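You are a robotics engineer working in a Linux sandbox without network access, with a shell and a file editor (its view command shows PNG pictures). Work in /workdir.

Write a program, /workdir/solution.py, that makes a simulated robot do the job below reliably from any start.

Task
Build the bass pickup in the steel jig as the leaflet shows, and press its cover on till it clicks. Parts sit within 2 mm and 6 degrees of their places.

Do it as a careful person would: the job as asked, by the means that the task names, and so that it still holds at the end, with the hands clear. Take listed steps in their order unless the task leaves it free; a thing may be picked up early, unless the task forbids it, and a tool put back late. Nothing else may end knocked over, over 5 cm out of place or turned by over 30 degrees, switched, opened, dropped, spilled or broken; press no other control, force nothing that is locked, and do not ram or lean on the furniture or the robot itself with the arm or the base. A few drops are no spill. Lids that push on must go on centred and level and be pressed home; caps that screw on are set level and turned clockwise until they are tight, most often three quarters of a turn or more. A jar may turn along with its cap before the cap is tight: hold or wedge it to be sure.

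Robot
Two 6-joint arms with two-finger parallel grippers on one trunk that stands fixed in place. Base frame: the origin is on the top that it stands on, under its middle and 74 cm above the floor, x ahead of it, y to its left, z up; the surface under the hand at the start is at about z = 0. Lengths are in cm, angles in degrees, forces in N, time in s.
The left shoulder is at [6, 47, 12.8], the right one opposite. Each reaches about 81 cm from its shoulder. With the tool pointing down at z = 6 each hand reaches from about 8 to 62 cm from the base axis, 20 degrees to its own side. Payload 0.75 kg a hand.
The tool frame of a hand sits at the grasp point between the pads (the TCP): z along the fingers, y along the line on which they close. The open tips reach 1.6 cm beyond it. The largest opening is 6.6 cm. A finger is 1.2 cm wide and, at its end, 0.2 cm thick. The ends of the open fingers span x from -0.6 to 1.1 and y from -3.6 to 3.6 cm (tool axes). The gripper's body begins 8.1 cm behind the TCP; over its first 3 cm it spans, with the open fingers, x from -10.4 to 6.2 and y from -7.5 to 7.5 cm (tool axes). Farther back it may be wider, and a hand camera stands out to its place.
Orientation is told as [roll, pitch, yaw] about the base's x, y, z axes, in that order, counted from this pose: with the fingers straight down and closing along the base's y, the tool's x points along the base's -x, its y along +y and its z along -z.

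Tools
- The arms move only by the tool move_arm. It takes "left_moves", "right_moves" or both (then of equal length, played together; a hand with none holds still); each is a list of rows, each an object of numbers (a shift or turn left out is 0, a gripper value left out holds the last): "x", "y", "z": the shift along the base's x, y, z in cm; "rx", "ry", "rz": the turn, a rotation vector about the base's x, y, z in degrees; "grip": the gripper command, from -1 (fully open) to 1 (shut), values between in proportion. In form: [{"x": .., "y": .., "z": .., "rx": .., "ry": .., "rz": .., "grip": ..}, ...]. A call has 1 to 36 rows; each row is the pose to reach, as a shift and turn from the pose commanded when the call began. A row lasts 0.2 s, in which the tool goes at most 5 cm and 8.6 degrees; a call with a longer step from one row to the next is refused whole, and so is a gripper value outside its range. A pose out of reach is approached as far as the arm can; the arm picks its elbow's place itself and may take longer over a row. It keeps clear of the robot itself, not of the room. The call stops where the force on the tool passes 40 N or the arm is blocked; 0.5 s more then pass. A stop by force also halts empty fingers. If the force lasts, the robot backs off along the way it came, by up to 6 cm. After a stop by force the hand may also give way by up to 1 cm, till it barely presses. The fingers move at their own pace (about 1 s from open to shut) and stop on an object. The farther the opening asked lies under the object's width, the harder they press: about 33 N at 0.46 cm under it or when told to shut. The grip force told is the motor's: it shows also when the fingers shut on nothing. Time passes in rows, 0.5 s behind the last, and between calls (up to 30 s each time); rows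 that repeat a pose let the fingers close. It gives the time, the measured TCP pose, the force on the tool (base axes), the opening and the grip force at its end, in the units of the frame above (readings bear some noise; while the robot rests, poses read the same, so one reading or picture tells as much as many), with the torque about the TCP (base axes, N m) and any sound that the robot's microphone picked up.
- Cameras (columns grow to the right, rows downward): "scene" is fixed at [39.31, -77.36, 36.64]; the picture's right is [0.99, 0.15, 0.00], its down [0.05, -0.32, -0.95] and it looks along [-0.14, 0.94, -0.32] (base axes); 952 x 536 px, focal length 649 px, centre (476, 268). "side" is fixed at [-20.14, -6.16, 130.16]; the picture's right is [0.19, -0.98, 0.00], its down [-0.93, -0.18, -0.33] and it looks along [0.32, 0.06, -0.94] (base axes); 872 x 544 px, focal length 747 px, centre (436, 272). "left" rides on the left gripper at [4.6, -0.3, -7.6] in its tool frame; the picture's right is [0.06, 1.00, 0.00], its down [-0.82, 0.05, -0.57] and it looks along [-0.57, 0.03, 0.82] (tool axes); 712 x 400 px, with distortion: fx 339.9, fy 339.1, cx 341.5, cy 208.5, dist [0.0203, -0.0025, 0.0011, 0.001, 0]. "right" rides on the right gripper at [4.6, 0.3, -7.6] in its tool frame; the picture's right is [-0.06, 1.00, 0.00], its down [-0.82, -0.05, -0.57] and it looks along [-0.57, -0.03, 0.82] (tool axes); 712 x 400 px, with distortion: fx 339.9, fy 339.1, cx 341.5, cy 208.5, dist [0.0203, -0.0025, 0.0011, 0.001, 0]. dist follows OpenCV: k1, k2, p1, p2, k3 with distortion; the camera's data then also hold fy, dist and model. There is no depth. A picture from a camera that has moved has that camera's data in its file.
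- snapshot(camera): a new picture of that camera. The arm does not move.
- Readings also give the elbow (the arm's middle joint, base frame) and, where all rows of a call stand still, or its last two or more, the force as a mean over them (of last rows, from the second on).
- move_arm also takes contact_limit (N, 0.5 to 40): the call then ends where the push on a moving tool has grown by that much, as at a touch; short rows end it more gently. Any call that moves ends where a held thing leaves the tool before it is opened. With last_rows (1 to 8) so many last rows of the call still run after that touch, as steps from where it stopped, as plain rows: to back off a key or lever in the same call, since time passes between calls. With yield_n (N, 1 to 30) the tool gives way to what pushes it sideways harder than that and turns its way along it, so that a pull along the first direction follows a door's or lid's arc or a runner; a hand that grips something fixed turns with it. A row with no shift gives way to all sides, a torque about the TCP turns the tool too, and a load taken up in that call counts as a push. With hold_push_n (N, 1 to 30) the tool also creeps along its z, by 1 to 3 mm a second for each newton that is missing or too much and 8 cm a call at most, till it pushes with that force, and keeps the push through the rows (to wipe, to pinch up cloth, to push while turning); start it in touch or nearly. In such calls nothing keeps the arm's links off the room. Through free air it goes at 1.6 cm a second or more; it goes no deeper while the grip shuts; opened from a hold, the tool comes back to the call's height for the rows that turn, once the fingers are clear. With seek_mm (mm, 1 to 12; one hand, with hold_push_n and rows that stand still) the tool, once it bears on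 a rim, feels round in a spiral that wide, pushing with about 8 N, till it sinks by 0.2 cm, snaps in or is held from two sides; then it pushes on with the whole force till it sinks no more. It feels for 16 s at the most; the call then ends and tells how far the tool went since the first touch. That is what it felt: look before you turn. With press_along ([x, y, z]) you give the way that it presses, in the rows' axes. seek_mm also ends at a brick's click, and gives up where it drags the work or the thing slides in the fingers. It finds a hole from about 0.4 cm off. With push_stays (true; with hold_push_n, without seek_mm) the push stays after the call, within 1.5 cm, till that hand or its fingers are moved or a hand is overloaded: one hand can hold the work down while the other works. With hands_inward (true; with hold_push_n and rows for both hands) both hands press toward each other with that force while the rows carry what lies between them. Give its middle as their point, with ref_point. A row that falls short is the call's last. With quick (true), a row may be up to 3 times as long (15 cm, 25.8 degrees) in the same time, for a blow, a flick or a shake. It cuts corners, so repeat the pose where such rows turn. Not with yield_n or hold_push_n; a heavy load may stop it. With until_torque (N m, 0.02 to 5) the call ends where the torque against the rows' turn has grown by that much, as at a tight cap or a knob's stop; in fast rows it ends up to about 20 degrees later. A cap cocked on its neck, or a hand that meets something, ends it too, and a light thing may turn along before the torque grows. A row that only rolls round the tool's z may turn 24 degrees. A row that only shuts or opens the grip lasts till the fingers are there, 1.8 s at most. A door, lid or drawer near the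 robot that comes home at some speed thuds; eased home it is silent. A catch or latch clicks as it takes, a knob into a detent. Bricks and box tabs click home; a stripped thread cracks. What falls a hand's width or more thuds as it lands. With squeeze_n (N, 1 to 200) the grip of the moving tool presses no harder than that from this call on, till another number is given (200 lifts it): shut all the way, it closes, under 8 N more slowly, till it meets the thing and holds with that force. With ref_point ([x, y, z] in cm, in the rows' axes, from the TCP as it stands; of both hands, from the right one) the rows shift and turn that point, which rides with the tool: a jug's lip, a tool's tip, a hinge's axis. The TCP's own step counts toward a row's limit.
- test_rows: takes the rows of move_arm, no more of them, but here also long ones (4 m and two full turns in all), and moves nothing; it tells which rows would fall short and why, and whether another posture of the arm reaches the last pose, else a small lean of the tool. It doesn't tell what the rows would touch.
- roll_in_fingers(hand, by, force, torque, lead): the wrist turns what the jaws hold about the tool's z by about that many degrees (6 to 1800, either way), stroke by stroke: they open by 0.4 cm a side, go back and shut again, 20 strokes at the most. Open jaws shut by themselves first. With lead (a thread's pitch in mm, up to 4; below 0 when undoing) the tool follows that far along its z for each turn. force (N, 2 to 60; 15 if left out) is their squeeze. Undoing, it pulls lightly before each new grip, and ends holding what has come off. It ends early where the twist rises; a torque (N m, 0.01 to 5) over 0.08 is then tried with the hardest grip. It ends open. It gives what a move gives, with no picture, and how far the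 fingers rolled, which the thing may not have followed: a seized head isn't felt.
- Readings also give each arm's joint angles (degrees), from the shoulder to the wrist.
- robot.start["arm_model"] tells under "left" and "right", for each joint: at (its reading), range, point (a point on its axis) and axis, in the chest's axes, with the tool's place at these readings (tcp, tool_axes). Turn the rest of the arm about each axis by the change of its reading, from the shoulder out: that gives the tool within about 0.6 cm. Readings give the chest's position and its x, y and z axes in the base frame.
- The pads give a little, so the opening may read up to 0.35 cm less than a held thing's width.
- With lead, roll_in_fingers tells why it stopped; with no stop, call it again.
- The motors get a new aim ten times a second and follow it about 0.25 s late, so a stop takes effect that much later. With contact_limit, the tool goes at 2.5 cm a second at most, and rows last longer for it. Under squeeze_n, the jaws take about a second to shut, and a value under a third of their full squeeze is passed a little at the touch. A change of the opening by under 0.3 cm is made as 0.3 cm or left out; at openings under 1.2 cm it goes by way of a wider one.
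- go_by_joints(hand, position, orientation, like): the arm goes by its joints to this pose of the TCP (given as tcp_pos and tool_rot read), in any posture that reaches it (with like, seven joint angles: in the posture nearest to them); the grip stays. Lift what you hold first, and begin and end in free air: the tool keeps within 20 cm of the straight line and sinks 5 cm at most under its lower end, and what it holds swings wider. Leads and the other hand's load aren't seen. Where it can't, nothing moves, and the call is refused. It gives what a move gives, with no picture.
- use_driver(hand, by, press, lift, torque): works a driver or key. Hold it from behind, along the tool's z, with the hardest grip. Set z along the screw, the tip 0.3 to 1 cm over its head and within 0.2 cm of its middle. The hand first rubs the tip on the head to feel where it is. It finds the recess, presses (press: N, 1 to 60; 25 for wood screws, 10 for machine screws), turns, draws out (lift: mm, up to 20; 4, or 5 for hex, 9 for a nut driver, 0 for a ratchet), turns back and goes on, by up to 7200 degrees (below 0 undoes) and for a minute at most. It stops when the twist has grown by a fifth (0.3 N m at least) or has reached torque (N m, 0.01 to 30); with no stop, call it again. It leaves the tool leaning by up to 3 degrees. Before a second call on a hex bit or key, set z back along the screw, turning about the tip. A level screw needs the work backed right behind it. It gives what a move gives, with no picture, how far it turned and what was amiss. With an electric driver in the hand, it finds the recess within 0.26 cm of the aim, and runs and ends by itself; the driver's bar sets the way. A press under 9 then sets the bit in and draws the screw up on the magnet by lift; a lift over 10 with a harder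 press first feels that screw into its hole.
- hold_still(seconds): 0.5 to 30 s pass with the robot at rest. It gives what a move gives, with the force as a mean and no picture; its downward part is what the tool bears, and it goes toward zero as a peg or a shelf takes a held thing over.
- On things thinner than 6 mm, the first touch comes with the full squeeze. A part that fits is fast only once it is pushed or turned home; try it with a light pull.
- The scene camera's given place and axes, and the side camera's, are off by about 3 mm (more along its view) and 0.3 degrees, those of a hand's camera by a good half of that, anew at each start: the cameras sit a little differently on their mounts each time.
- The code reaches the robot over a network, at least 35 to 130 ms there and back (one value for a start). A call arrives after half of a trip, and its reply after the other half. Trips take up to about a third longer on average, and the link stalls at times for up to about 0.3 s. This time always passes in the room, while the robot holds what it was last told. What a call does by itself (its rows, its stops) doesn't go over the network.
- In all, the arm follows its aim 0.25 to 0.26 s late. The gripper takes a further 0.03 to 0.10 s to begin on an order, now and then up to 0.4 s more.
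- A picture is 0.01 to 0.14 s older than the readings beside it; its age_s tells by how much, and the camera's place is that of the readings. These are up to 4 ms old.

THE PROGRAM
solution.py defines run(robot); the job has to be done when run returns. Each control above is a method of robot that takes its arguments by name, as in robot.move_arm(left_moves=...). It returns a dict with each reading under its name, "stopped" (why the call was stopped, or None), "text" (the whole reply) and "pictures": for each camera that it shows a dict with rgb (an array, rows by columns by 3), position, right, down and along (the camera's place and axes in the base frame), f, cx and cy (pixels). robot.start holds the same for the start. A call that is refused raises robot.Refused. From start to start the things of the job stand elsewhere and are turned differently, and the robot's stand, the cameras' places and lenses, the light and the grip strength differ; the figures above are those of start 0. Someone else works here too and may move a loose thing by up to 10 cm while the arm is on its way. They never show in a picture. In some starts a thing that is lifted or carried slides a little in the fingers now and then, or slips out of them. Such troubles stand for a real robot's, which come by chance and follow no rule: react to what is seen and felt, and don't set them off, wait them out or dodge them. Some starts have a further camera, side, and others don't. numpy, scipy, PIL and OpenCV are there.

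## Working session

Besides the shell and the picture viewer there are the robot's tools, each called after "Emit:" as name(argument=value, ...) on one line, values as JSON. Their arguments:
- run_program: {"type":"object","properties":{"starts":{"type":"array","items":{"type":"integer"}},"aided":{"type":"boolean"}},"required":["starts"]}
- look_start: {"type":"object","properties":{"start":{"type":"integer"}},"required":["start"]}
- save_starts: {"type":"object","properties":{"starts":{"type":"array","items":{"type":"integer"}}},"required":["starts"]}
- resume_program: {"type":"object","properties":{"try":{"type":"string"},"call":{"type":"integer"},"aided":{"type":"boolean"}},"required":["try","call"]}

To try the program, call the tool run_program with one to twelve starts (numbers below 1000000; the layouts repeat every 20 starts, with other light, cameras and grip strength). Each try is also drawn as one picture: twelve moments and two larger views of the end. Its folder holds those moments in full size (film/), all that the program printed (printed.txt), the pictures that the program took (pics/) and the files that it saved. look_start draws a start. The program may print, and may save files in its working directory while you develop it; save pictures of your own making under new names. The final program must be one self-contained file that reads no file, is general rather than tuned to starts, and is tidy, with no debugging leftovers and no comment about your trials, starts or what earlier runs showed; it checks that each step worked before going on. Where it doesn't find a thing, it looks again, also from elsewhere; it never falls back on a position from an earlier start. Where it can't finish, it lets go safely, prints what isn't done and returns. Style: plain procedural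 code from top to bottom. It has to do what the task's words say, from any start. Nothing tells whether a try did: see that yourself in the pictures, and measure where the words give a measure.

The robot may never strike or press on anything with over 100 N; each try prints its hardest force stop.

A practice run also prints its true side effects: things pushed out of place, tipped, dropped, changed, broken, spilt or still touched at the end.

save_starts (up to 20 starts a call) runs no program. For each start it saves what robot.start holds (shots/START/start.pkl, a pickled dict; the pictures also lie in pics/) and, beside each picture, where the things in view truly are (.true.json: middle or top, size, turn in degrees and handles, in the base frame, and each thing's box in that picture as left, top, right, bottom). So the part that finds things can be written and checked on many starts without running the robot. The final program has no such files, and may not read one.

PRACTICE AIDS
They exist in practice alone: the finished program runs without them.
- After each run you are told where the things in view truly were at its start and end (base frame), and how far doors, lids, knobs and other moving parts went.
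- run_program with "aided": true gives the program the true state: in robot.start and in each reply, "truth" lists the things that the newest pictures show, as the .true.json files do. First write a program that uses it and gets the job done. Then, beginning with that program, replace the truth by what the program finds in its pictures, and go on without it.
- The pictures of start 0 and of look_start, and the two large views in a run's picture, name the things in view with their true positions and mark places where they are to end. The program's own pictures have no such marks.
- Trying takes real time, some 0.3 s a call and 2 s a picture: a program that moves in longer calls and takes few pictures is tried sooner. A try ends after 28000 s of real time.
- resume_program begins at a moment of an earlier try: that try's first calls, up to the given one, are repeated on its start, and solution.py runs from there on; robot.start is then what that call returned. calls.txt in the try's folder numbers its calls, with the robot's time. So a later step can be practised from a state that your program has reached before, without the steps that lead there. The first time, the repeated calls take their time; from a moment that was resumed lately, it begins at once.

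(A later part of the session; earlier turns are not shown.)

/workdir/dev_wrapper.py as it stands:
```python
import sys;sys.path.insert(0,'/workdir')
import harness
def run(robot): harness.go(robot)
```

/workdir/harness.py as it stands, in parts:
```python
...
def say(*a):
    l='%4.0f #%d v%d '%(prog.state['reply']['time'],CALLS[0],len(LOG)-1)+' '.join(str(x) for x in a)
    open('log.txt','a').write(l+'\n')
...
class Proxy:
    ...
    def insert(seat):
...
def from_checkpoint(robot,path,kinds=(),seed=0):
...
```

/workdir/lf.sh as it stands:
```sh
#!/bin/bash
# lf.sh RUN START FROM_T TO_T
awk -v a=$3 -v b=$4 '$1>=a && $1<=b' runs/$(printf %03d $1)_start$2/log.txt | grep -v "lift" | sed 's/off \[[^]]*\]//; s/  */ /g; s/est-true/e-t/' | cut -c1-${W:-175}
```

```bash
cd /workdir; W=200 ./lf.sh 59 151 0 9999 | head -60
```

```text
 737 #0 v-1 PART cover 0
 742 #2 v0 again 0.01 cover [ 41.29 -12.65 2.25] sh 0.98/177 | e-t [ 0.1 -0.3 0.1] tilt 0/0
 746 #4 v1 again 0.01 cover [ 41.29 -12.65 2.25] sh 0.84/177 | e-t [ 0.1 -0.4 0.1] tilt 0/0
 752 #7 v1 settle mm [ 0.2 -0.2 0.7] [-0.1 -0.1 -0.2]
 753 #8 v1 picked right w 5.0 pinch [-3.22 0. 1.33] axis [-0. 0. -1.] q [46. 28. 86. 1. 65. 35.]
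 757 #10 v2 TROUBLE in see_held the cover has swung round in the fingers
 757 #10 v2 place cover [41. 0.] 90
 768 #14 v2 settle mm [-0.7 -0.7 -2. ] [-0.3 0.3 0. ]
 777 #18 v3 PART cover 0
 783 #20 v4 again 0.08 cover [41.04 -0.02 1.22] sh 0.99/177 | e-t [ 0.1 -0.4 0. ] tilt 0/0
 787 #22 v5 again 0.06 cover [41.04 -0.01 1.28] sh 0.86/177 | e-t [ 0.1 -0.4 0.1] tilt 0/0
 794 #26 v5 settle mm [0.3 0.9 0.5] [ 0.2 -0.1 0. ]
 796 #27 v5 picked right w 5.0 pinch [-3.29 0. 1.35] axis [-0. 0. -1.] q [ 52. 50. 49. 0. 81. -36.]
 798 #29 v6 held mm [-0.1 -0.2 0.4] deg [-0.1 0.1 -0.2] sh 0.80/166 pinch [-3.28 0. 1.3 ] w 5.0
 801 #31 v7 held mm [ 0. 0. -0.] deg [0.1 0. 0. ] sh 0.80/166 pinch [-3.29 0. 1.3 ] w 5.0
 801 #31 v7 aim side 0.23 h 2.82 work [ 0.3 -0.1 -0. ] sh 1.00/36 | e-t [ 0.1 -0.3 0.2] tilt 1/0 F [3.0, 2.8, -0.5]
 804 #33 v7 settle mm [-0.1 -1.4 -2.1] [-0.2 0.2 0.1]
 804 #34 v8 held mm [-0. -0. 0.] deg [-0. 0. -0.] sh 0.79/166 pinch [-3.28 0. 1.3 ] w 5.0
 804 #34 v8 aim side 0.50 h 2.91 work [-3.5 0.1 -0.5] sh 0.97/34 | e-t [ 0.1 -0.3 0.1] tilt 0/0 F [-0.2, -1.8, 0.1]
 809 #37 v9 held mm [ 0. 0. -0.] deg [-0. 0. -0.] sh 0.80/166 pinch [-3.28 0. 1.3 ] w 5.0
 809 #37 v9 aim side 0.37 h 2.66 work [ 0.3 -0.1 0. ] sh 1.00/49 | e-t [ 0.2 -0.3 0.1] tilt 0/0 F [0.9, 3.2, 4.5]
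 812 #39 v9 settle mm [-0.7 -0.9 -2.2] [-0.2 0.2 -0.1]
 812 #40 v10 held mm [-0. -0. 0.1] deg [0. 0. 0.] sh 0.81/166 pinch [-3.28 0.01 1.29] w 5.0
 812 #40 v10 aim side 0.14 h 2.87 work [-0.1 -0.3 0. ] sh 0.84/70 | e-t [ 0.2 -0.3 0.1] tilt 0/0 F [-1.7, -2.2, 1.9]
 815 #42 v11 held mm [ 0.1 0. -0.1] deg [-0. -0. -0.] sh 0.80/166 pinch [-3.29 0. 1.3 ] w 5.0
 815 #42 v11 aim side 0.06 h 1.46 work [ 0.1 -0.1 0.7] sh 1.00/45 | e-t [ 0.2 -0.3 0.2] tilt 0/0 F [-3.0, -5.2, 1.6]
 815 #42 v11 lowered True 1.65
 815 #43 v12 held mm [-0. -0. 0.] deg [-0. 0. 0.] sh 0.81/166 pinch [-3.29 0. 1.3 ] w 5.0
 815 #43 v12 aim side 0.07 h 1.46 work [ 0.4 -0.1 0.7] sh 0.96/46 | e-t [ 0.2 -0.3 0.2] tilt 0/0 F [-3.0, -5.2, 1.6]
 817 #44 v12 settle mm [0.2 0.3 0. ] [-0. -0. -0.1]
 817 #45 v13 held mm [ 0. 0. -0.] deg [ 0. -0. 0.] sh 0.81/166 pinch [-3.29 0. 1.3 ] w 5.0
 817 #45 v13 aim side 0.02 h 1.39 work [ 0.2 -0. 0.2] sh 0.93/46 | e-t [ 0.1 -0.3 0.2] tilt 0/0 F [-0.7, 0.7, 0.4]
 820 #47 v14 held mm [ 0. -0. -0.1] deg [-0. -0. 0.] sh 0.78/166 pinch [-3.29 0. 1.31] w 5.0
 820 #47 v14 aim side 0.05 h 0.40 work [ 0.4 -0.1 0.4] sh 1.00/35 | e-t [ 0.2 -0.3 0.1] tilt 0/0 F [1.9, 2.7, 4.6]
 820 #47 v14 lowered True 0.35
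 826 #51 v15 seated cover mm [-0.1 -0.4 2.5] deg [0.1 0. 0.1] sh 1.00/54 | e-t [ 0.2 -0.3 0.1] tilt 0/0
 826 #51 v15 PART press 0
 841 #58 v16 PUSH 22 snap None [-0.8, -0.6, 0.1] [-0.9, -3.8, 24.6]
 848 #60 v16 clicked True
```

```bash
cd /workdir; cat > solution.py <<'E'
import sys;sys.path.insert(0,'/workdir')
import harness
def run(robot): harness.from_checkpoint(robot,'/workdir/runs/056_start143/ck_435.pkl')
E
```

```text
(no output)
```

Emit:
resume_program(try="056_start143", call=435, aided=true)

```text
start 143: the program ran to its end; ended at 880 s after 39 calls; force stops 0; side effects: none; picture: runs/060_start143/film.png
truly, at the start (base frame, cm): base plate middle [32.5, 32.3, 1.7], turned 58.0 degrees; ferrite bar middle [12.2, 23.5, 2.0], turned -90.0 degrees; wound coil middle [20.2, 23.5, 1.6], turned -90.0 degrees; ferrite bar middle [16.8, 23.5, 2.0], turned -90.0 degrees; wound coil middle [25.0, 23.5, 1.6], turned -90.0 degrees; pole piece middle [25.9, -10.9, 1.8], turned 54.0 degrees; pole piece middle [3.4, -21.8, 0.9], turned -176.0 degrees; pole piece middle [8.8, -18.9, 0.9], turned -172.0 degrees; pole piece middle [2.3, -28.8, 0.9], turned 8.0 degrees; pole piece middle [22.3, -24.7, 1.8], turned -62.0 degrees; pole piece middle [27.9, -7.2, 0.5], turned -1.0 degrees; pole piece middle [11.6, -9.5, 1.8], turned 22.0 degrees; pole piece middle [27.2, -25.1, 1.8], turned -106.0 degrees; pickup cover middle [33.6, -25.6, 1.8], turned 89.0 degrees; leaflet middle [47.5, 3.0, 13.3], turned -90.0 degrees; steel pickup jig middle [20.0, 3.0, 1.0], turned -90.0 degrees
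truly, at the end (base frame, cm): base plate middle [20.0, 3.0, 2.6], turned 90.0 degrees; wound coil middle [18.9, 3.0, 3.5], turned -90.0 degrees; wound coil middle [21.1, 3.0, 3.5], turned -90.0 degrees; pole piece middle [18.8, 0.3, 3.7], turned 60.0 degrees; pole piece middle [21.1, 2.1, 3.7], turned 94.0 degrees; pole piece middle [18.8, 3.9, 3.7], turned 107.0 degrees; pole piece middle [21.1, 3.9, 3.7], turned -94.0 degrees; pole piece middle [18.8, 5.7, 3.7], turned -138.0 degrees; pole piece middle [21.1, 5.7, 3.7], turned -29.0 degrees; pole piece middle [18.8, 2.1, 3.7], turned 87.0 degrees; pole piece middle [21.1, 0.3, 3.7], turned 162.0 degrees; pickup cover middle [20.0, 3.0, 3.2], turned 90.0 degrees; coil board middle [22.0, 23.5, 0.8], turned -90.0 degrees; pole board middle [23.2, -16.7, 0.7], turned -91.0 degrees; steel pickup jig middle [20.0, 3.0, 1.0], turned -90.0 degrees
CLICKED
end t 879.6 real 70 built 14 calls 39 pics 12
```

```bash
cd /workdir; W=200 ./lf.sh 60 143 0 9999 | grep -v held | head -60
```

```text
 807 #0 v-1 PART cover 0
 812 #2 v0 again 0.22 cover [31.05 0.2 1.23] sh 0.98/177 | e-t [-0.4 -0.2 0. ] tilt 0/0
 816 #4 v1 again 0.06 cover [31.05 0.21 1.29] sh 0.84/177 | e-t [-0.3 -0.2 0.1] tilt 0/0
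 822 #7 v1 settle mm [-0. 0.5 0.6] [ 0.2 -0.2 -0. ]
 824 #8 v1 picked right w 5.01 pinch [-3.25 0. 1.34] axis [-0. 0. -1.] q [ 61. 37. 74. 0. 67. -32.]
 829 #12 v3 aim side 0.20 h 2.80 work [ 0.3 -0.2 -0. ] sh 1.00/34 | e-t [-0.4 -0.1 0.1] tilt 1/1 F [0.4, 2.4, -2.4]
 831 #13 v3 settle mm [ 0.4 -0.3 -1.1] [ 0.2 -0.1 -0.2]
 831 #14 v4 aim side 0.06 h 2.77 work [ 0.4 -0.2 -0.2] sh 0.92/52 | e-t [-0.4 -0.1 0.1] tilt 0/0 F [1.9, 4.3, 0.7]
 834 #16 v5 aim side 0.09 h 1.76 work [ 0.3 -0.1 -0. ] sh 1.00/46 | e-t [-0.4 -0. 0.1] tilt 0/0 F [0.5, 4.1, 4.4]
 834 #16 v5 lowered True 1.65
 834 #17 v6 aim side 0.09 h 1.71 work [ 0.4 -0.1 0.4] sh 1.00/45 | e-t [-0.4 -0. 0.2] tilt 0/0 F [0.5, 4.1, 4.4]
 836 #19 v7 aim side 0.12 h 1.38 work [ 0.4 -0.3 0. ] sh 1.00/45 | e-t [-0.4 -0. 0.1] tilt 0/0 F [0.8, 2.1, 4.6]
 839 #21 v8 aim side 0.06 h 0.86 work [-0.1 -0.3 0.1] sh 1.00/45 | e-t [-0.4 -0.1 0.1] tilt 0/0 F [-0.3, -1.9, 11.1]
 841 #23 v9 aim side 0.07 h 0.27 work [ 0.8 -0.2 0.1] sh 0.94/33 | e-t [-0.3 -0.1 0.1] tilt 0/0 F [0.5, -2.7, -0.5]
 841 #23 v9 lowered True 0.35
 847 #27 v10 seated cover mm [-0.5 0.3 2.9] deg [ 0.1 -0.1 0.1] sh 1.00/53 | e-t [-0.4 -0.1 0.1] tilt 0/0
 847 #27 v10 PART press 0
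 866 #35 v11 PUSH 22 snap None [-1.3, 6.1, 25.1] [2.1, 0.7, 0.6]
 872 #37 v11 clicked True
```

```bash
cd /workdir; cat > solution.py <<'E'
import sys;sys.path.insert(0,'/workdir')
import harness,prog,numpy as np
def run(robot):
    real=prog.pick_up;n=[0]
    def pick(*a):
        real(*a);n[0]+=1
        if n[0] in (1,4): prog.state['jig']=prog.state['jig']+{1:[3,-1,6],4:[-1.0,1.5,-3]}[n[0]];harness.say('CORRUPTED')
    prog.pick_up=pick
    harness.from_checkpoint(robot,'/workdir/runs/056_start143/ck_374.pkl')
E
grep PART runs/056_start143/log.txt | head -16
```

```text
 123 #64 v23 PART plate 0
 171 #87 v31 PART bar 0
 205 #105 v37 PART bar 1
 255 #132 v45 PART coil 0
 289 #151 v51 PART coil 1
 339 #185 v63 PART pole 0
 390 #216 v74 PART pole 1
 431 #240 v81 PART pole 2
 474 #263 v88 PART pole 3
 513 #284 v95 PART pole 4
 553 #307 v102 PART pole 5
 593 #330 v109 PART pole 6
 633 #354 v116 PART pole 7
 675 #374 v120 PART pole 7
 712 #389 v122 PART pole 7
 764 #417 v130 PART cover 0
```

Emit:
resume_program(try="056_start143", call=374, aided=true)

```text
start 143: the program ran to its end; ended at 946 s after 135 calls; force stops 0; side effects: none; picture: runs/061_start143/film.png
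truly, at the start (base frame, cm): base plate middle [32.5, 32.3, 1.7], turned 58.0 degrees; ferrite bar middle [12.2, 23.5, 2.0], turned -90.0 degrees; wound coil middle [20.2, 23.5, 1.6], turned -90.0 degrees; ferrite bar middle [16.8, 23.5, 2.0], turned -90.0 degrees; wound coil middle [25.0, 23.5, 1.6], turned -90.0 degrees; pole piece middle [25.9, -10.9, 1.8], turned 54.0 degrees; pole piece middle [3.4, -21.8, 0.9], turned -176.0 degrees; pole piece middle [8.8, -18.9, 0.9], turned -172.0 degrees; pole piece middle [2.3, -28.8, 0.9], turned 8.0 degrees; pole piece middle [22.3, -24.7, 1.8], turned -62.0 degrees; pole piece middle [27.9, -7.2, 0.5], turned -1.0 degrees; pole piece middle [11.6, -9.5, 1.8], turned 22.0 degrees; pole piece middle [27.2, -25.1, 1.8], turned -106.0 degrees; pickup cover middle [33.6, -25.6, 1.8], turned 89.0 degrees; leaflet middle [47.5, 3.0, 13.3], turned -90.0 degrees; steel pickup jig middle [20.0, 3.0, 1.0], turned -90.0 degrees
truly, at the end (base frame, cm): base plate middle [20.0, 3.0, 2.6], turned 90.0 degrees; ferrite bar middle [18.8, 3.0, 2.4], turned -90.0 degrees; wound coil middle [18.9, 3.0, 3.5], turned -90.0 degrees; ferrite bar middle [21.2, 3.0, 2.4], turned 90.0 degrees; wound coil middle [21.2, 3.0, 3.5], turned -90.0 degrees; pole piece middle [18.9, 0.3, 3.7], turned 60.0 degrees; pole piece middle [21.2, 2.1, 3.7], turned 94.0 degrees; pole piece middle [18.8, 3.9, 3.7], turned 107.0 degrees; pole piece middle [21.2, 3.9, 3.7], turned -94.0 degrees; pole piece middle [18.9, 5.7, 3.7], turned -138.0 degrees; pole piece middle [21.2, 5.7, 3.7], turned 89.0 degrees; pole piece middle [18.8, 2.1, 3.7], turned 87.0 degrees; pole piece middle [21.1, 0.3, 3.7], turned 162.0 degrees; pickup cover middle [20.0,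 3.0, 3.2], turned 90.0 degrees; coil board middle [22.0, 23.5, 0.8], turned -90.0 degrees; pole board middle [23.2, -16.7, 0.7], turned -91.0 degrees
the work in the jig cannot be made out
the work in the jig cannot be made out
CLICKED
end t 946.3 real 233 built 14 calls 135 pics 34
```

```bash
cd /workdir; W=170 ./lf.sh 61 143 0 9999 | grep -v "held\|settle" | head -90
```

```text
 675 #0 v-1 PART pole 7
 686 #4 v0 again 0.12 lying pole [29.12 -4.02 0.48] sh 0.00/0 | e-t [-0.4 -0.1 -0. ] tilt 0/90
 689 #6 v1 again 0.01 lying pole [29.12 -4.03 0.48] sh 0.00/0 | e-t [-0.4 -0.1 -0. ] tilt 0/90
 696 #10 v1 CORRUPTED
 696 #10 v1 picked right w 0.81 pinch [-0.01 0. 0.53] axis [-0.58 0. -0.81] q [ 73. 22. 112. -53. 26. -94.]
 696 #10 v1 place lying pole [13. -4.] 120
 711 #15 v1 PART pole 7
 723 #19 v2 again 0.17 pole [13.14 -4.1 0.9 ] sh 0.00/0 | e-t [-0.5 -0. -0. ] tilt 0/180
 726 #21 v3 again 0.02 pole [13.13 -4.12 0.91] sh 0.00/0 | e-t [-0.5 -0. 0. ] tilt 0/180
 737 #28 v3 picked right w 0.81 pinch [0.06 0. 1.38] axis [-0.27 0. -0.96] q [ 73. 21. 102. 20. 52. 90.]
 742 #30 v4 TROUBLE in see_work the work in the jig cannot be made out
 742 #30 v4 place pole [31. 8.] -90
 758 #36 v5 PART pole 7
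 763 #38 v6 again 0.10 pole [31.05 8.09 0.9 ] sh 0.00/0 | e-t [-0.4 -0.2 0. ] tilt 0/180
 766 #40 v7 again 0.01 pole [31.04 8.09 0.9 ] sh 0.00/0 | e-t [-0.4 -0.2 0. ] tilt 0/180
 775 #46 v7 picked right w 0.81 pinch [-0.09 0. 1.43] axis [-0.28 0. -0.96] q [ 63. 46. 58. 9. 59. 149.]
 779 #48 v8 aim side 2.56 h 1.81 top 0.98 -0.03 work [ 0.3 0.4 -0.2] sh 0.95/184 | e-t [-0.4 -0.1 0. ] tilt 1/179 F [0.1, 1.5, -3.6]
 783 #51 v9 aim side 0.13 h 1.88 top 0.96 0.00 work [ 0.1 -0.2 0.1] sh 0.76/247 | e-t [-0.4 -0.1 -0. ] tilt 1/179 F [1.8, 1.5, 5.0]
 786 #54 v10 aim side 0.06 h 1.82 top 0.98 0.00 work [ 0. -0.2 0.3] sh 0.77/253 | e-t [-0.4 -0. 0. ] tilt 0/180 F [-0.6, 0.2, 1.4]
 788 #56 v11 aim side 0.08 h 0.82 top 0.96 0.00 work [ 0.3 -0.6 0.3] sh 0.73/242 | e-t [-0.3 -0.1 0. ] tilt 0/180 F [1.2, 3.8, 4.9]
 788 #56 v11 lowered True 0.85
 791 #58 v12 aim side 0.08 h 0.11 top 0.89 0.00 work [ 0. -0.5 0.6] sh 0.71/242 | e-t [-0.3 -0.1 -0. ] tilt 0/180 F [0.4, 2.0, 7.3]
 791 #58 v12 lowered True 0.12
 798 #62 v13 hole [ 2.7 -1.18] True
 804 #65 v14 hole [-2.7 1.18] True
 804 #65 v14 hole [-0.9 1.18] True
 804 #65 v14 hole [0.9 1.18] True
 804 #65 v14 hole [2.7 1.18] True
 804 #65 v14 hole [-2.7 -1.18] True
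 804 #65 v14 hole [-0.9 -1.18] True
 804 #65 v14 hole [ 0.9 -1.18] True
 804 #65 v14 hole [ 2.7 -1.18] True
 804 #65 v14 over jig pole [] [0, 1, 2, 3, 4, 5, 6, 7]
 804 #65 v14 PART cover 0
 815 #68 v15 again 0.05 cover [ 33.04 -25.89 1.99] sh 0.97/177 | e-t [-0.6 -0.3 0.2] tilt 7/7
 818 #70 v16 again 0.03 cover [ 33.04 -25.91 1.97] sh 0.86/177 | e-t [-0.6 -0.3 0.2] tilt 7/7
 826 #74 v16 CORRUPTED
 826 #74 v16 picked right w 5.01 pinch [-3.15 0. 1.47] axis [ 0. 0. -1.] q [ 30. 7. 121. 9. 51. -65.]
 833 #78 v18 TROUBLE in see_work the work in the jig cannot be made out
 833 #78 v18 place cover [29. 0.] -90
 858 #88 v19 PART cover 0
 864 #90 v20 again 0.13 cover [28.95 0.1 1.23] sh 0.99/177 | e-t [-0.4 -0.2 0. ] tilt 0/0
 868 #92 v21 again 0.06 cover [28.97 0.11 1.29] sh 0.86/177 | e-t [-0.4 -0.2 0.1] tilt 0/0
 879 #98 v21 picked right w 5.01 pinch [-3.26 0. 1.37] axis [-0. 0. -1.] q [ 66. 45. 57. 0. 74. 155.]
 891 #104 v23 aim side 0.16 h 3.43 work [ 0.5 0. -0.3] sh 0.87/48 | e-t [-0.4 -0.1 0.2] tilt 0/0 F [-2.8, -11.3, -2.8]
 894 #106 v24 aim side 0.07 h 2.56 work [0.8 0. 0. ] sh 1.00/42 | e-t [-0.4 -0.1 0.2] tilt 0/0 F [1.8, 3.6, 4.6]
 896 #108 v25 aim side 0.10 h 1.70 work [ 0.4 0. -0.1] sh 1.00/45 | e-t [-0.4 -0.1 0.1] tilt 0/0 F [0.6, 3.5, 3.7]
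 896 #108 v25 lowered True 1.65
 896 #109 v26 aim side 0.12 h 1.67 work [ 0.6 -0.1 0.1] sh 1.00/45 | e-t [-0.4 -0.1 0.1] tilt 0/0 F [0.6, 3.5, 3.7]
 898 #111 v27 aim side 0.08 h 1.28 work [ 0.5 -0.1 0.2] sh 1.00/45 | e-t [-0.4 -0.1 0.1] tilt 0/0 F [0.9, 2.3, 5.1]
 901 #113 v28 aim side 0.13 h 0.89 work [ 0.6 -0. 0.1] sh 1.00/45 | e-t [-0.3 -0.1 0.1] tilt 1/1 F [1.8, 7.7, 18.3]
 903 #115 v29 aim side 0.20 h 0.68 work [0.8 0. 0.2] sh 1.00/33 | e-t [-0.4 -0.1 0.1] tilt 0/0 F [0.7, -2.8, -0.4]
 906 #117 v30 aim side 0.03 h 0.76 work [ 0.7 -0.1 0.1] sh 0.97/36 | e-t [-0.4 -0.1 0.1] tilt 0/0 F [-2.9, -12.5, -3.8]
 908 #119 v31 aim side 0.06 h 0.40 work [0.4 0.1 0.3] sh 1.00/34 | e-t [-0.4 -0.1 0.2] tilt 0/0 F [0.5, 3.0, 0.6]
 908 #119 v31 lowered True 0.35
 914 #123 v32 seated cover mm [-0.8 -0.4 3. ] deg [-0.2 -0. -0.1] sh 1.00/51 | e-t [-0.4 -0.2 0.2] tilt 0/0
 914 #123 v32 PART press 0
 932 #131 v33 PUSH 22 snap None [-0.5, 5.3, 26.2] [1.3, 0.8, -0.1]
 939 #133 v33 clicked True
```

```bash
cd /workdir; cp dev_wrapper.py solution.py
```

```text
(no output)
```

Emit:
run_program(starts=[152,153,154,155,156,157,158,159,160,161,162,163], aided=true)

```text
start 152: the program ran to its end; ended at 885 s after 463 calls; force stops 0; side effects: none; picture: runs/062_start152/film.png
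truly, at the start (base frame, cm): base plate middle [18.4, 31.9, 1.6], turned -5.0 degrees; ferrite bar middle [17.9, 22.6, 2.0], turned -95.0 degrees; wound coil middle [31.0, 21.1, 1.6], turned 141.0 degrees; ferrite bar middle [22.5, 22.2, 2.0], turned -95.0 degrees; wound coil middle [38.6, 30.5, 1.3], turned 42.0 degrees; pole piece middle [40.6, -10.6, 0.9], turned -70.0 degrees; pole piece middle [15.1, -15.8, 1.8], turned 57.0 degrees; pole piece middle [13.3, -20.2, 0.9], turned -124.0 degrees; pole piece middle [10.1, -18.0, 0.9], turned -134.0 degrees; pole piece middle [22.1, -8.0, 0.5], turned 60.0 degrees; pole piece middle [38.0, -27.2, 0.9], turned -78.0 degrees; pole piece middle [29.0, -23.6, 1.8], turned -145.0 degrees; pole piece middle [13.4, -7.8, 0.5], turned 88.0 degrees; pickup cover middle [34.9, -15.4, 2.1], turned -99.0 degrees; leaflet middle [52.5, 3.0, 13.3], turned -90.0 degrees; coil board middle [27.7, 21.7, 0.8], turned -95.0 degrees
truly, at the end (base frame, cm): base plate middle [25.0, 3.1, 2.6], turned 90.0 degrees; ferrite bar middle [26.1, 3.0, 2.4], turned 90.0 degrees; wound coil middle [23.9, 3.1, 3.5], turned -90.0 degrees; ferrite bar middle [23.8, 3.1, 2.4], turned -90.0 degrees; wound coil middle [26.1, 3.1, 3.4], turned 90.0 degrees; pole piece middle [26.1, 2.2, 3.7], turned 24.0 degrees; pole piece middle [23.9, 0.3, 3.7], turned 144.0 degrees; pole piece middle [23.9, 2.2, 3.7], turned 145.0 degrees; pole piece middle [23.9, 3.9, 3.7], turned 138.0 degrees; pole piece middle [26.1, 5.8, 3.7], turned -88.0 degrees; pole piece middle [26.1, 0.4, 3.7], turned -82.0 degrees; pole piece middle [23.9, 5.8, 3.7], turned 124.0 degrees; pole piece middle [26.2, 4.0, 3.7], turned 164.0 degrees; pickup cover middle [25.0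, 3.1, 3.2], turned -90.0 degrees; coil board middle [27.7, 21.7, 0.8], turned -95.0 degrees; pole board middle [27.0, -17.5, 0.7], turned -90.0 degrees
The pickup is built and its cover has clicked home.
end t 885.4 real 852 built 14 calls 463 pics 140

start 153: the program ran to its end; ended at 849 s after 456 calls; force stops 0; side effects: none; picture: runs/062_start153/film.png
truly, at the start (base frame, cm): base plate middle [26.6, 28.1, 1.8], turned -88.0 degrees; ferrite bar middle [8.0, 27.3, 2.0], turned -88.0 degrees; wound coil middle [28.9, 36.9, 1.5], turned -157.0 degrees; ferrite bar middle [12.6, 27.5, 2.0], turned -88.0 degrees; wound coil middle [20.8, 27.8, 1.6], turned -88.0 degrees; pole piece middle [15.8, -21.9, 0.9], turned 131.0 degrees; pole piece middle [0.8, -20.3, 0.9], turned 49.0 degrees; pole piece middle [2.3, -16.7, 0.9], turned -101.0 degrees; pole piece middle [10.3, -25.1, 0.9], turned 7.0 degrees; pole piece middle [16.7, -14.4, 1.8], turned -115.0 degrees; pole piece middle [17.1, -17.8, 1.8], turned -83.0 degrees; pole piece middle [24.3, -20.0, 1.8], turned 41.0 degrees; pole piece middle [15.0, -4.2, 1.8], turned 118.0 degrees; pickup cover middle [24.7, -12.3, 2.1], turned -176.0 degrees; leaflet middle [42.8, 11.1, 13.3], turned -91.0 degrees; pole board middle [17.0, -12.5, 0.7], turned -90.0 degrees
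truly, at the end (base frame, cm): base plate middle [15.0, 8.0, 2.6], turned -90.0 degrees; ferrite bar middle [13.8, 7.9, 2.4], turned -90.0 degrees; wound coil middle [13.8, 8.0, 3.5], turned -90.0 degrees; ferrite bar middle [16.1, 8.0, 2.4], turned 90.0 degrees; wound coil middle [16.1, 8.0, 3.5], turned 90.0 degrees; pole piece middle [16.1, 7.1, 3.7], turned -6.0 degrees; pole piece middle [16.1, 8.9, 3.7], turned -12.0 degrees; pole piece middle [16.1, 10.7, 3.7], turned -172.0 degrees; pole piece middle [16.1, 5.3, 3.7], turned -43.0 degrees; pole piece middle [13.8, 8.9, 3.7], turned -161.0 degrees; pole piece middle [13.8, 7.1, 3.7], turned -136.0 degrees; pole piece middle [13.8, 5.3, 3.7], turned -24.0 degrees; pole piece middle [13.8, 10.7, 3.7], turned -164.0 degrees; pickup cover middle [15.0, 8.0, 3.2], turned 90.0 degrees; coil board middle [17.8, 27.7, 0.8], turned -88.0 degrees; pole board middle [17.0, -12.5, 0.7], turned -90.0 degrees
the left arm was stopped: stopped in row 7 (left hand): the held thing left the tool; the commanded pose is now the measured one
The pickup is built and its cover has clicked home.
end t 848.7 real 844 built 14 calls 456 pics 145

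start 154: the program ran to its end; ended at 807 s after 424 calls; force stops 0; side effects: none; picture: runs/062_start154/film.png
truly, at the start (base frame, cm): base plate middle [43.1, 34.3, 1.8], turned -78.0 degrees; ferrite bar middle [22.2, 33.5, 2.0], turned -90.0 degrees; wound coil middle [30.2, 33.5, 1.6], turned -90.0 degrees; ferrite bar middle [26.8, 33.5, 2.0], turned -90.0 degrees; wound coil middle [31.0, 43.0, 1.3], turned -167.0 degrees; pole piece middle [28.6, -11.0, 1.8], turned -98.0 degrees; pole piece middle [14.1, -10.8, 0.9], turned 102.0 degrees; pole piece middle [19.8, -19.0, 0.9], turned 77.0 degrees; pole piece middle [24.4, -9.6, 1.8], turned -117.0 degrees; pole piece middle [28.1, -15.2, 1.8], turned 33.0 degrees; pole piece middle [18.4, 1.8, 0.9], turned -89.0 degrees; pole piece middle [37.3, 0.9, 1.8], turned -110.0 degrees; pole piece middle [33.5, -1.2, 1.8], turned -4.0 degrees; pickup cover middle [35.0, -12.6, 2.1], turned -68.0 degrees; pole board middle [32.0, -7.5, 0.7], turned -90.0 degrees; steel pickup jig middle [30.0, 13.0, 1.0], turned -90.0 degrees
truly, at the end (base frame, cm): base plate middle [30.0, 13.0, 2.6], turned -90.0 degrees; ferrite bar middle [28.9, 13.1, 2.4], turned 90.0 degrees; wound coil middle [28.9, 13.0, 3.5], turned -90.0 degrees; ferrite bar middle [31.1, 13.0, 2.4], turned 90.0 degrees; wound coil middle [31.2, 13.0, 3.4], turned -90.0 degrees; pole piece middle [28.8, 13.9, 3.7], turned -146.0 degrees; pole piece middle [31.2, 15.7, 3.7], turned 157.0 degrees; pole piece middle [31.1, 10.3, 3.7], turned -11.0 degrees; pole piece middle [31.1, 12.1, 3.7], turned 151.0 degrees; pole piece middle [28.9, 15.7, 3.7], turned 33.0 degrees; pole piece middle [31.1, 13.9, 3.7], turned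 0.0 degrees; pole piece middle [28.8, 12.1, 3.7], turned -63.0 degrees; pole piece middle [28.8, 10.3, 3.7], turned 44.0 degrees; pickup cover middle [30.0, 13.0, 3.2], turned 90.0 degrees; coil board middle [32.0, 33.5, 0.8], turned -90.0 degrees; steel pickup jig middle [30.0, 13.0, 1.0], turned -90.0 degrees
The pickup is built and its cover has clicked home.
end t 806.6 real 791 built 14 calls 424 pics 138

start 155: the program ran to its end; ended at 844 s after 472 calls; force stops 0; side effects: none; picture: runs/062_start155/film.png
truly, at the start (base frame, cm): base plate middle [35.6, 19.5, 1.7], turned -178.0 degrees; ferrite bar middle [17.2, 28.5, 2.0], turned -90.0 degrees; wound coil middle [36.1, 33.2, 1.6], turned 107.0 degrees; ferrite bar middle [21.8, 28.5, 2.0], turned -90.0 degrees; wound coil middle [30.0, 28.5, 1.6], turned -90.0 degrees; pole piece middle [33.2, -21.8, 0.9], turned -102.0 degrees; pole piece middle [17.1, -26.5, 0.9], turned -83.0 degrees; pole piece middle [12.4, -24.7, 0.9], turned 170.0 degrees; pole piece middle [13.2, -14.6, 0.5], turned -94.0 degrees; pole piece middle [38.6, -10.0, 1.8], turned 34.0 degrees; pole piece middle [23.0, -20.7, 1.8], turned -18.0 degrees; pole piece middle [26.8, -18.6, 1.8], turned -30.0 degrees; pole piece middle [14.6, -5.2, 1.8], turned 166.0 degrees; pickup cover middle [33.0, -12.5, 2.1], turned -90.0 degrees; pole board middle [27.0, -12.5, 0.7], turned -90.0 degrees; steel pickup jig middle [25.0, 8.0, 1.0], turned -90.0 degrees
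truly, at the end (base frame, cm): base plate middle [25.0, 8.0, 2.6], turned 90.0 degrees; ferrite bar middle [26.1, 8.0, 2.4], turned -90.0 degrees; wound coil middle [23.9, 8.0, 3.5], turned 90.0 degrees; ferrite bar middle [23.8, 8.0, 2.4], turned -90.0 degrees; wound coil middle [26.1, 8.0, 3.5], turned -90.0 degrees; pole piece middle [23.9, 8.9, 3.7], turned -87.0 degrees; pole piece middle [26.1, 7.1, 3.7], turned -177.0 degrees; pole piece middle [26.1, 8.9, 3.7], turned 86.0 degrees; pole piece middle [26.1, 10.7, 3.7], turned 92.0 degrees; pole piece middle [23.9, 10.7, 3.7], turned -146.0 degrees; pole piece middle [23.9, 7.1, 3.7], turned -112.0 degrees; pole piece middle [23.9, 5.3, 3.7], turned -120.0 degrees; pole piece middle [26.1, 5.3, 3.7], turned 89.0 degrees; pickup cover middle [25.0, 8.0, 3.2], turned -90.0 degrees; coil board middle [27.0, 28.5, 0.8], turned -90.0 degrees; pole board middle [27.0, -12.5, 0.7], turned -90.0 degrees
The pickup is built and its cover has clicked home.
end t 844.4 real 829 built 14 calls 472 pics 141

start 156: the program ran to its end; ended at 877 s after 505 calls; force stops 0; side effects: none; picture: runs/062_start156/film.png
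truly, at the start (base frame, cm): base plate middle [25.8, 23.5, 1.8], turned -90.0 degrees; ferrite bar middle [7.2, 23.5, 2.0], turned -90.0 degrees; wound coil middle [30.1, 30.8, 1.5], turned -179.0 degrees; ferrite bar middle [11.8, 23.5, 2.0], turned -90.0 degrees; wound coil middle [18.6, 15.4, 1.6], turned -14.0 degrees; pole piece middle [14.2, -16.6, 1.8], turned -174.0 degrees; pole piece middle [10.0, -32.4, 0.9], turned -32.0 degrees; pole piece middle [2.1, -25.6, 0.9], turned 45.0 degrees; pole piece middle [5.8, -28.7, 0.9], turned 153.0 degrees; pole piece middle [17.9, -13.2, 1.8], turned -151.0 degrees; pole piece middle [17.1, -9.1, 1.8], turned -98.0 degrees; pole piece middle [25.2, -22.4, 1.8], turned -103.0 degrees; pole piece middle [28.2, -22.3, 1.8], turned -157.0 degrees; pickup cover middle [23.6, -15.2, 2.1], turned -87.0 degrees; leaflet middle [42.7, 3.3, 13.3], turned -90.0 degrees; steel pickup jig middle [15.0, 3.0, 1.0], turned -90.0 degrees
truly, at the end (base frame, cm): base plate middle [15.0, 3.0, 2.6], turned -90.0 degrees; ferrite bar middle [13.8, 2.9, 2.4], turned -90.0 degrees; wound coil middle [16.1, 3.0, 3.5], turned 90.0 degrees; ferrite bar middle [16.1, 3.0, 2.4], turned -90.0 degrees; wound coil middle [13.8, 2.9, 3.5], turned -90.0 degrees; pole piece middle [13.8, 3.9, 3.7], turned 134.0 degrees; pole piece middle [16.1, 2.0, 3.7], turned -136.0 degrees; pole piece middle [16.1, 5.7, 3.7], turned -29.0 degrees; pole piece middle [16.1, 3.9, 3.7], turned 103.0 degrees; pole piece middle [13.8, 5.6, 3.7], turned 164.0 degrees; pole piece middle [16.1, 0.3, 3.7], turned -154.0 degrees; pole piece middle [13.8, 2.1, 3.7], turned -52.0 degrees; pole piece middle [13.8, 0.3, 3.7], turned -56.0 degrees; pickup cover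 middle [15.0, 3.0, 3.2], turned -90.0 degrees; coil board middle [17.0, 23.5, 0.8], turned -90.0 degrees; pole board middle [17.6, -15.5, 0.7], turned -87.0 degrees
the left arm was stopped: it fell short
the left arm was stopped: stopped in row 6 (left hand): the held thing left the tool; the commanded pose is now the measured one
The pickup is built and its cover has clicked home.
end t 877.0 real 892 built 14 calls 505 pics 162

start 157: the program ran to its end; ended at 812 s after 424 calls; force stops 0; side effects: none; picture: runs/062_start157/film.png
truly, at the start (base frame, cm): base plate middle [30.4, 28.3, 1.8], turned 95.0 degrees; ferrite bar middle [12.2, 23.5, 2.0], turned -90.0 degrees; wound coil middle [18.1, 31.9, 1.6], turned -173.0 degrees; ferrite bar middle [16.8, 23.5, 2.0], turned -90.0 degrees; wound coil middle [32.3, 15.4, 1.6], turned 41.0 degrees; pole piece middle [21.2, -17.9, 1.8], turned 80.0 degrees; pole piece middle [7.6, -32.4, 0.9], turned -136.0 degrees; pole piece middle [14.4, -30.0, 0.9], turned -173.0 degrees; pole piece middle [15.2, -20.0, 1.8], turned -50.0 degrees; pole piece middle [20.6, -8.0, 0.5], turned -1.0 degrees; pole piece middle [22.9, -23.4, 1.8], turned -163.0 degrees; pole piece middle [30.8, -19.9, 1.8], turned -25.0 degrees; pole piece middle [8.5, -14.1, 0.9], turned -36.0 degrees; pickup cover middle [28.6, -12.6, 2.1], turned 150.0 degrees; leaflet middle [47.5, 3.0, 13.3], turned -90.0 degrees; pole board middle [22.0, -17.5, 0.7], turned -90.0 degrees
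truly, at the end (base frame, cm): base plate middle [20.0, 3.0, 2.6], turned 90.0 degrees; ferrite bar middle [18.9, 3.0, 2.4], turned -90.0 degrees; wound coil middle [18.9, 3.1, 3.5], turned -90.0 degrees; ferrite bar middle [21.2, 3.0, 2.4], turned -90.0 degrees; wound coil middle [21.2, 3.1, 3.5], turned -90.0 degrees; pole piece middle [18.9, 2.1, 3.7], turned 13.0 degrees; pole piece middle [21.2, 4.0, 3.7], turned 73.0 degrees; pole piece middle [21.2, 2.2, 3.7], turned -148.0 degrees; pole piece middle [21.2, 0.3, 3.7], turned 37.0 degrees; pole piece middle [21.2, 5.8, 3.7], turned -1.0 degrees; pole piece middle [18.9, 0.4, 3.7], turned 124.0 degrees; pole piece middle [18.9, 4.0, 3.7], turned -159.0 degrees; pole piece middle [18.9, 5.8, 3.7], turned -109.0 degrees; pickup cover middle [20.0, 3.0, 3.2], turned 90.0 degrees; coil board middle [22.0, 23.5, 0.8], turned -90.0 degrees; pole board middle [22.0, -17.5, 0.7], turned -90.0 degrees
The pickup is built and its cover has clicked home.
end t 811.8 real 779 built 14 calls 424 pics 132

start 158: the program ran to its end; ended at 696 s after 394 calls; force stops 0; side effects: none; picture: runs/062_start158/film.png
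truly, at the start (base frame, cm): base plate middle [38.2, 9.4, 1.7], turned -77.0 degrees; ferrite bar middle [17.2, 18.5, 2.0], turned -90.0 degrees; wound coil middle [16.7, 10.6, 1.6], turned -180.0 degrees; ferrite bar middle [21.8, 18.5, 2.0], turned -90.0 degrees; wound coil middle [30.2, 13.3, 1.6], turned -87.0 degrees; pole piece middle [21.6, -21.3, 1.8], turned 27.0 degrees; pole piece middle [10.7, -22.9, 0.9], turned 118.0 degrees; pole piece middle [16.0, -30.7, 1.8], turned -25.0 degrees; pole piece middle [11.7, -34.4, 0.9], turned 121.0 degrees; pole piece middle [40.3, -13.7, 0.9], turned 179.0 degrees; pole piece middle [35.4, -29.9, 1.8], turned 1.0 degrees; pole piece middle [37.8, -18.9, 1.8], turned 19.0 degrees; pole piece middle [26.6, -16.0, 1.8], turned -50.0 degrees; pickup cover middle [28.6, -23.4, 2.1], turned 7.0 degrees; pole board middle [27.0, -22.5, 0.7], turned -90.0 degrees; leaflet middle [52.5, -2.0, 13.3], turned -90.0 degrees
truly, at the end (base frame, cm): base plate middle [25.0, -2.0, 2.6], turned -90.0 degrees; ferrite bar middle [26.2, -2.0, 2.4], turned -90.0 degrees; wound coil middle [26.2, -2.0, 3.5], turned -90.0 degrees; ferrite bar middle [23.9, -2.0, 2.4], turned -90.0 degrees; wound coil middle [23.9, -2.0, 3.5], turned -90.0 degrees; pole piece middle [23.9, -2.9, 3.7], turned -33.0 degrees; pole piece middle [23.9, 0.7, 3.7], turned -150.0 degrees; pole piece middle [23.9, -1.1, 3.7], turned 4.0 degrees; pole piece middle [26.2, -4.7, 3.7], turned 151.0 degrees; pole piece middle [26.2, -1.1, 3.7], turned 60.0 degrees; pole piece middle [26.2, -2.9, 3.7], turned 53.0 degrees; pole piece middle [23.9, -4.7, 3.7], turned 40.0 degrees; pickup cover middle [25.0, -2.0, 3.2], turned 90.0 degrees; pole board middle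 [27.0, -22.5, 0.7], turned -90.0 degrees; coil board middle [27.0, 18.5, 0.8], turned -90.0 degrees; steel pickup jig middle [25.0, -2.0, 1.0], turned -90.0 degrees
The pickup is built and its cover has clicked home.
end t 696.3 real 707 built 14 calls 394 pics 129

start 159: the program ran to its end; ended at 1220 s after 606 calls; force stops 0; side effects: none; picture: runs/062_start159/film.png
truly, at the start (base frame, cm): base plate middle [30.8, 23.5, 1.8], turned -90.0 degrees; ferrite bar middle [12.2, 23.5, 2.0], turned -90.0 degrees; wound coil middle [29.8, 14.1, 1.1], turned -180.0 degrees; ferrite bar middle [16.8, 23.5, 2.0], turned -90.0 degrees; wound coil middle [35.8, 30.7, 0.7], turned 89.0 degrees; pole piece middle [19.0, -17.1, 1.8], turned -41.0 degrees; pole piece middle [2.7, -23.9, 0.9], turned 53.0 degrees; pole piece middle [6.4, -28.1, 0.9], turned 58.0 degrees; pole piece middle [8.8, -18.9, 0.9], turned -144.0 degrees; pole piece middle [15.6, -8.0, 0.5], turned -11.0 degrees; pole piece middle [21.4, -12.7, 1.8], turned -178.0 degrees; pole piece middle [15.3, -13.8, 1.8], turned 12.0 degrees; pole piece middle [23.8, -23.3, 1.8], turned 167.0 degrees; pickup cover middle [29.7, -12.0, 2.1], turned -134.0 degrees; leaflet middle [47.5, 3.0, 13.3], turned -90.0 degrees; steel pickup jig middle [20.0, 3.0, 1.0], turned -90.0 degrees
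truly, at the end (base frame, cm): base plate middle [20.0, 3.0, 2.6], turned 90.0 degrees; ferrite bar middle [18.8, 3.0, 2.4], turned -90.0 degrees; wound coil middle [21.1, 3.0, 3.5], turned -90.0 degrees; ferrite bar middle [21.1, 3.0, 2.4], turned -90.0 degrees; wound coil middle [18.8, 3.0, 3.5], turned -90.0 degrees; pole piece middle [18.8, 2.1, 3.7], turned 37.0 degrees; pole piece middle [21.1, 3.9, 3.7], turned -29.0 degrees; pole piece middle [21.1, 2.1, 3.7], turned -51.0 degrees; pole piece middle [21.1, 0.3, 3.7], turned 119.0 degrees; pole piece middle [30.7, -1.3, 0.5], turned -59.0 degrees; pole piece middle [18.8, 0.3, 3.7], turned 178.0 degrees; pole piece middle [18.8, 3.9, 3.7], turned -64.0 degrees; pole piece middle [18.8, 5.7, 3.7], turned 92.0 degrees; pickup cover middle [29.7, -12.0, 2.1], turned -134.0 degrees; coil board middle [22.0, 23.5, 0.8], turned -90.0 degrees; pole board middle [22.0, -17.5, 0.7], turned -90.0 degrees
Not done: fitting pole 8, fitting cover 1, pressing the cover home
end t 1219.7 real 1013 built 12 calls 606 pics 159

start 160: the program ran to its end; ended at 787 s after 424 calls; force stops 0; side effects: none; picture: runs/062_start160/film.png
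truly, at the start (base frame, cm): base plate middle [40.8, 23.5, 1.8], turned -90.0 degrees; ferrite bar middle [22.2, 23.5, 2.0], turned -90.0 degrees; wound coil middle [37.5, 13.8, 1.2], turned 6.0 degrees; ferrite bar middle [26.8, 23.5, 2.0], turned -90.0 degrees; wound coil middle [22.9, 32.6, 1.5], turned -70.0 degrees; pole piece middle [41.0, -21.9, 1.8], turned 163.0 degrees; pole piece middle [17.4, -20.8, 0.9], turned 127.0 degrees; pole piece middle [16.8, -24.7, 0.9], turned 5.0 degrees; pole piece middle [18.6, -32.4, 0.9], turned 89.0 degrees; pole piece middle [42.5, -15.5, 1.8], turned -98.0 degrees; pole piece middle [35.4, -20.3, 1.8], turned 56.0 degrees; pole piece middle [34.4, -25.7, 1.8], turned -50.0 degrees; pole piece middle [34.0, -13.7, 1.8], turned -93.0 degrees; pickup cover middle [42.7, -8.5, 2.0], turned -91.0 degrees; pole board middle [32.8, -17.5, 0.7], turned -90.0 degrees; coil board middle [32.0, 23.5, 0.8], turned -90.0 degrees
truly, at the end (base frame, cm): base plate middle [30.0, 3.0, 2.6], turned 90.0 degrees; ferrite bar middle [28.8, 3.0, 2.4], turned -90.0 degrees; wound coil middle [31.2, 2.9, 3.5], turned -90.0 degrees; ferrite bar middle [31.1, 2.9, 2.4], turned 90.0 degrees; wound coil middle [28.8, 3.0, 3.5], turned -90.0 degrees; pole piece middle [28.8, 3.9, 3.7], turned 71.0 degrees; pole piece middle [31.1, 2.0, 3.7], turned 31.0 degrees; pole piece middle [31.1, 3.8, 3.7], turned -87.0 degrees; pole piece middle [28.8, 5.6, 3.7], turned 87.0 degrees; pole piece middle [28.8, 2.1, 3.7], turned -146.0 degrees; pickup cover middle [30.0, 3.0, 3.2], turned -90.0 degrees; coil board middle [32.0, 23.5, 0.8], turned -90.0 degrees; pole board middle [32.8, -17.5, 0.7], turned -90.0 degrees; steel pickup jig middle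 [30.0, 3.0, 1.0], turned -90.0 degrees
The pickup is built and its cover has clicked home.
end t 786.8 real 773 built 14 calls 424 pics 135

start 161: the program ran to its end; ended at 818 s after 445 calls; force stops 0; side effects: none; picture: runs/062_start161/film.png
truly, at the start (base frame, cm): base plate middle [35.3, 33.1, 1.8], turned 113.0 degrees; ferrite bar middle [17.9, 28.9, 2.0], turned -95.0 degrees; wound coil middle [26.7, 20.9, 1.6], turned 157.0 degrees; ferrite bar middle [22.5, 28.4, 2.0], turned -95.0 degrees; wound coil middle [23.3, 36.8, 1.6], turned -26.0 degrees; pole piece middle [19.9, -8.0, 1.8], turned -95.0 degrees; pole piece middle [11.1, -21.6, 0.9], turned 111.0 degrees; pole piece middle [19.6, -24.3, 0.9], turned -69.0 degrees; pole piece middle [19.4, -10.5, 1.8], turned -78.0 degrees; pole piece middle [27.4, -19.3, 1.8], turned 25.0 degrees; pole piece middle [26.8, -7.2, 1.8], turned 146.0 degrees; pole piece middle [21.8, -20.4, 1.8], turned 143.0 degrees; pole piece middle [36.0, -4.6, 1.8], turned -51.0 degrees; pickup cover middle [38.5, -20.1, 1.9], turned -34.0 degrees; pole board middle [27.0, -12.5, 0.7], turned -90.0 degrees; coil board middle [27.7, 28.0, 0.8], turned -95.0 degrees
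truly, at the end (base frame, cm): base plate middle [25.0, 8.0, 2.6], turned -90.0 degrees; ferrite bar middle [23.9, 8.0, 2.4], turned 90.0 degrees; wound coil middle [26.2, 8.0, 3.5], turned 90.0 degrees; ferrite bar middle [26.2, 8.0, 2.4], turned -90.0 degrees; wound coil middle [23.9, 8.0, 3.5], turned 90.0 degrees; pole piece middle [23.9, 5.3, 3.7], turned 127.0 degrees; pole piece middle [26.2, 8.9, 3.7], turned 30.0 degrees; pole piece middle [26.2, 5.3, 3.7], turned -155.0 degrees; pole piece middle [23.9, 7.1, 3.7], turned -171.0 degrees; pole piece middle [23.9, 10.7, 3.7], turned -65.0 degrees; pole piece middle [23.9, 8.9, 3.7], turned 56.0 degrees; pole piece middle [26.2, 7.1, 3.7], turned 60.0 degrees; pole piece middle [26.2, 10.7, 3.7], turned 91.0 degrees; pickup cover middle [25.0, 8.0, 3.2], turned 91.0 degrees; coil board middle [27.7, 28.0, 0.8], turned -95.0 degrees; pole board middle [27.0, -12.5, 0.7], turned -90.0 degrees
the pole is not where it was
The pickup is built and its cover has clicked home.
end t 818.1 real 830 built 14 calls 445 pics 142

start 162: the program ran to its end; ended at 806 s after 432 calls; force stops 0; side effects: none; picture: runs/062_start162/film.png
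truly, at the start (base frame, cm): base plate middle [37.6, 14.1, 1.5], turned 1.0 degrees; ferrite bar middle [22.2, 23.5, 2.0], turned -90.0 degrees; wound coil middle [44.4, 22.5, 1.6], turned -75.0 degrees; ferrite bar middle [26.8, 23.5, 2.0], turned -90.0 degrees; wound coil middle [35.0, 23.5, 1.6], turned -90.0 degrees; pole piece middle [26.4, -21.9, 1.8], turned -25.0 degrees; pole piece middle [13.4, -27.4, 0.9], turned 78.0 degrees; pole piece middle [20.5, -22.3, 1.8], turned -22.0 degrees; pole piece middle [20.3, -17.8, 1.8], turned 35.0 degrees; pole piece middle [34.8, -10.0, 1.8], turned -155.0 degrees; pole piece middle [37.2, -15.7, 1.8], turned -21.0 degrees; pole piece middle [43.2, -14.2, 1.8], turned -79.0 degrees; pole piece middle [33.5, -24.0, 1.8], turned -131.0 degrees; pickup cover middle [41.0, -23.4, 2.1], turned -140.0 degrees; steel pickup jig middle [30.0, 3.0, 1.0], turned -90.0 degrees; leaflet middle [57.5, 3.0, 13.3], turned -90.0 degrees
truly, at the end (base frame, cm): base plate middle [30.0, 3.1, 2.6], turned -90.0 degrees; ferrite bar middle [28.8, 3.1, 2.4], turned -90.0 degrees; wound coil middle [31.2, 3.1, 3.5], turned -90.0 degrees; ferrite bar middle [31.2, 3.0, 2.4], turned -90.0 degrees; wound coil middle [28.9, 3.1, 3.5], turned -90.0 degrees; pole piece middle [28.8, 2.2, 3.7], turned -117.0 degrees; pole piece middle [31.2, 5.8, 3.7], turned -40.0 degrees; pole piece middle [31.2, 2.2, 3.7], turned -121.0 degrees; pole piece middle [31.1, 0.4, 3.7], turned -62.0 degrees; pole piece middle [28.8, 0.4, 3.7], turned 153.0 degrees; pole piece middle [31.2, 4.0, 3.7], turned -115.0 degrees; pole piece middle [28.9, 5.8, 3.7], turned 128.0 degrees; pole piece middle [28.8, 4.0, 3.7], turned 141.0 degrees; pickup cover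 middle [30.0, 3.1, 3.2], turned -90.0 degrees; coil board middle [32.0, 23.5, 0.8], turned -90.0 degrees; pole board middle [32.0, -17.5, 0.7], turned -90.0 degrees
The pickup is built and its cover has clicked home.
end t 805.7 real 822 built 14 calls 432 pics 140

start 163: the program ran to its end; ended at 814 s after 437 calls; force stops 0; side effects: none; picture: runs/062_start163/film.png
truly, at the start (base frame, cm): base plate middle [32.5, 32.4, 1.7], turned 58.0 degrees; ferrite bar middle [12.2, 23.5, 2.0], turned -90.0 degrees; wound coil middle [20.2, 23.5, 1.6], turned -90.0 degrees; ferrite bar middle [16.8, 23.5, 2.0], turned -90.0 degrees; wound coil middle [25.0, 23.5, 1.6], turned -90.0 degrees; pole piece middle [25.9, -10.9, 1.8], turned 54.0 degrees; pole piece middle [3.4, -21.8, 0.9], turned -176.0 degrees; pole piece middle [8.8, -18.9, 0.9], turned -172.0 degrees; pole piece middle [2.4, -28.8, 0.9], turned 8.0 degrees; pole piece middle [22.3, -24.7, 1.8], turned -62.0 degrees; pole piece middle [27.9, -7.2, 0.5], turned -1.0 degrees; pole piece middle [11.6, -9.5, 1.8], turned 22.0 degrees; pole piece middle [27.2, -25.1, 1.8], turned -106.0 degrees; pickup cover middle [33.6, -25.6, 1.8], turned 89.0 degrees; leaflet middle [47.5, 3.0, 13.3], turned -90.0 degrees; steel pickup jig middle [20.0, 3.0, 1.0], turned -90.0 degrees
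truly, at the end (base frame, cm): base plate middle [20.0, 3.0, 2.6], turned 90.0 degrees; ferrite bar middle [21.2, 3.0, 2.4], turned -90.0 degrees; wound coil middle [18.9, 3.0, 3.5], turned -90.0 degrees; ferrite bar middle [18.9, 3.0, 2.4], turned 90.0 degrees; wound coil middle [21.2, 3.0, 3.5], turned -90.0 degrees; pole piece middle [18.9, 0.3, 3.7], turned 60.0 degrees; pole piece middle [21.2, 2.1, 3.7], turned 91.0 degrees; pole piece middle [21.2, 0.3, 3.7], turned 92.0 degrees; pole piece middle [21.2, 3.9, 3.7], turned -94.0 degrees; pole piece middle [18.9, 5.7, 3.7], turned -138.0 degrees; pole piece middle [21.2, 5.7, 3.7], turned -46.0 degrees; pole piece middle [18.9, 2.1, 3.7], turned 91.0 degrees; pole piece middle [18.9, 3.9, 3.7], turned -168.0 degrees; pickup cover middle [20.0, 3.0, 3.2], turned 90.0 degrees; coil board middle [22.0, 23.5, 0.8], turned -90.0 degrees; pole board middle [23.2, -16.6, 0.7], turned -91.0 degrees
The pickup is built and its cover has clicked home.
end t 813.5 real 785 built 14 calls 437 pics 136
```

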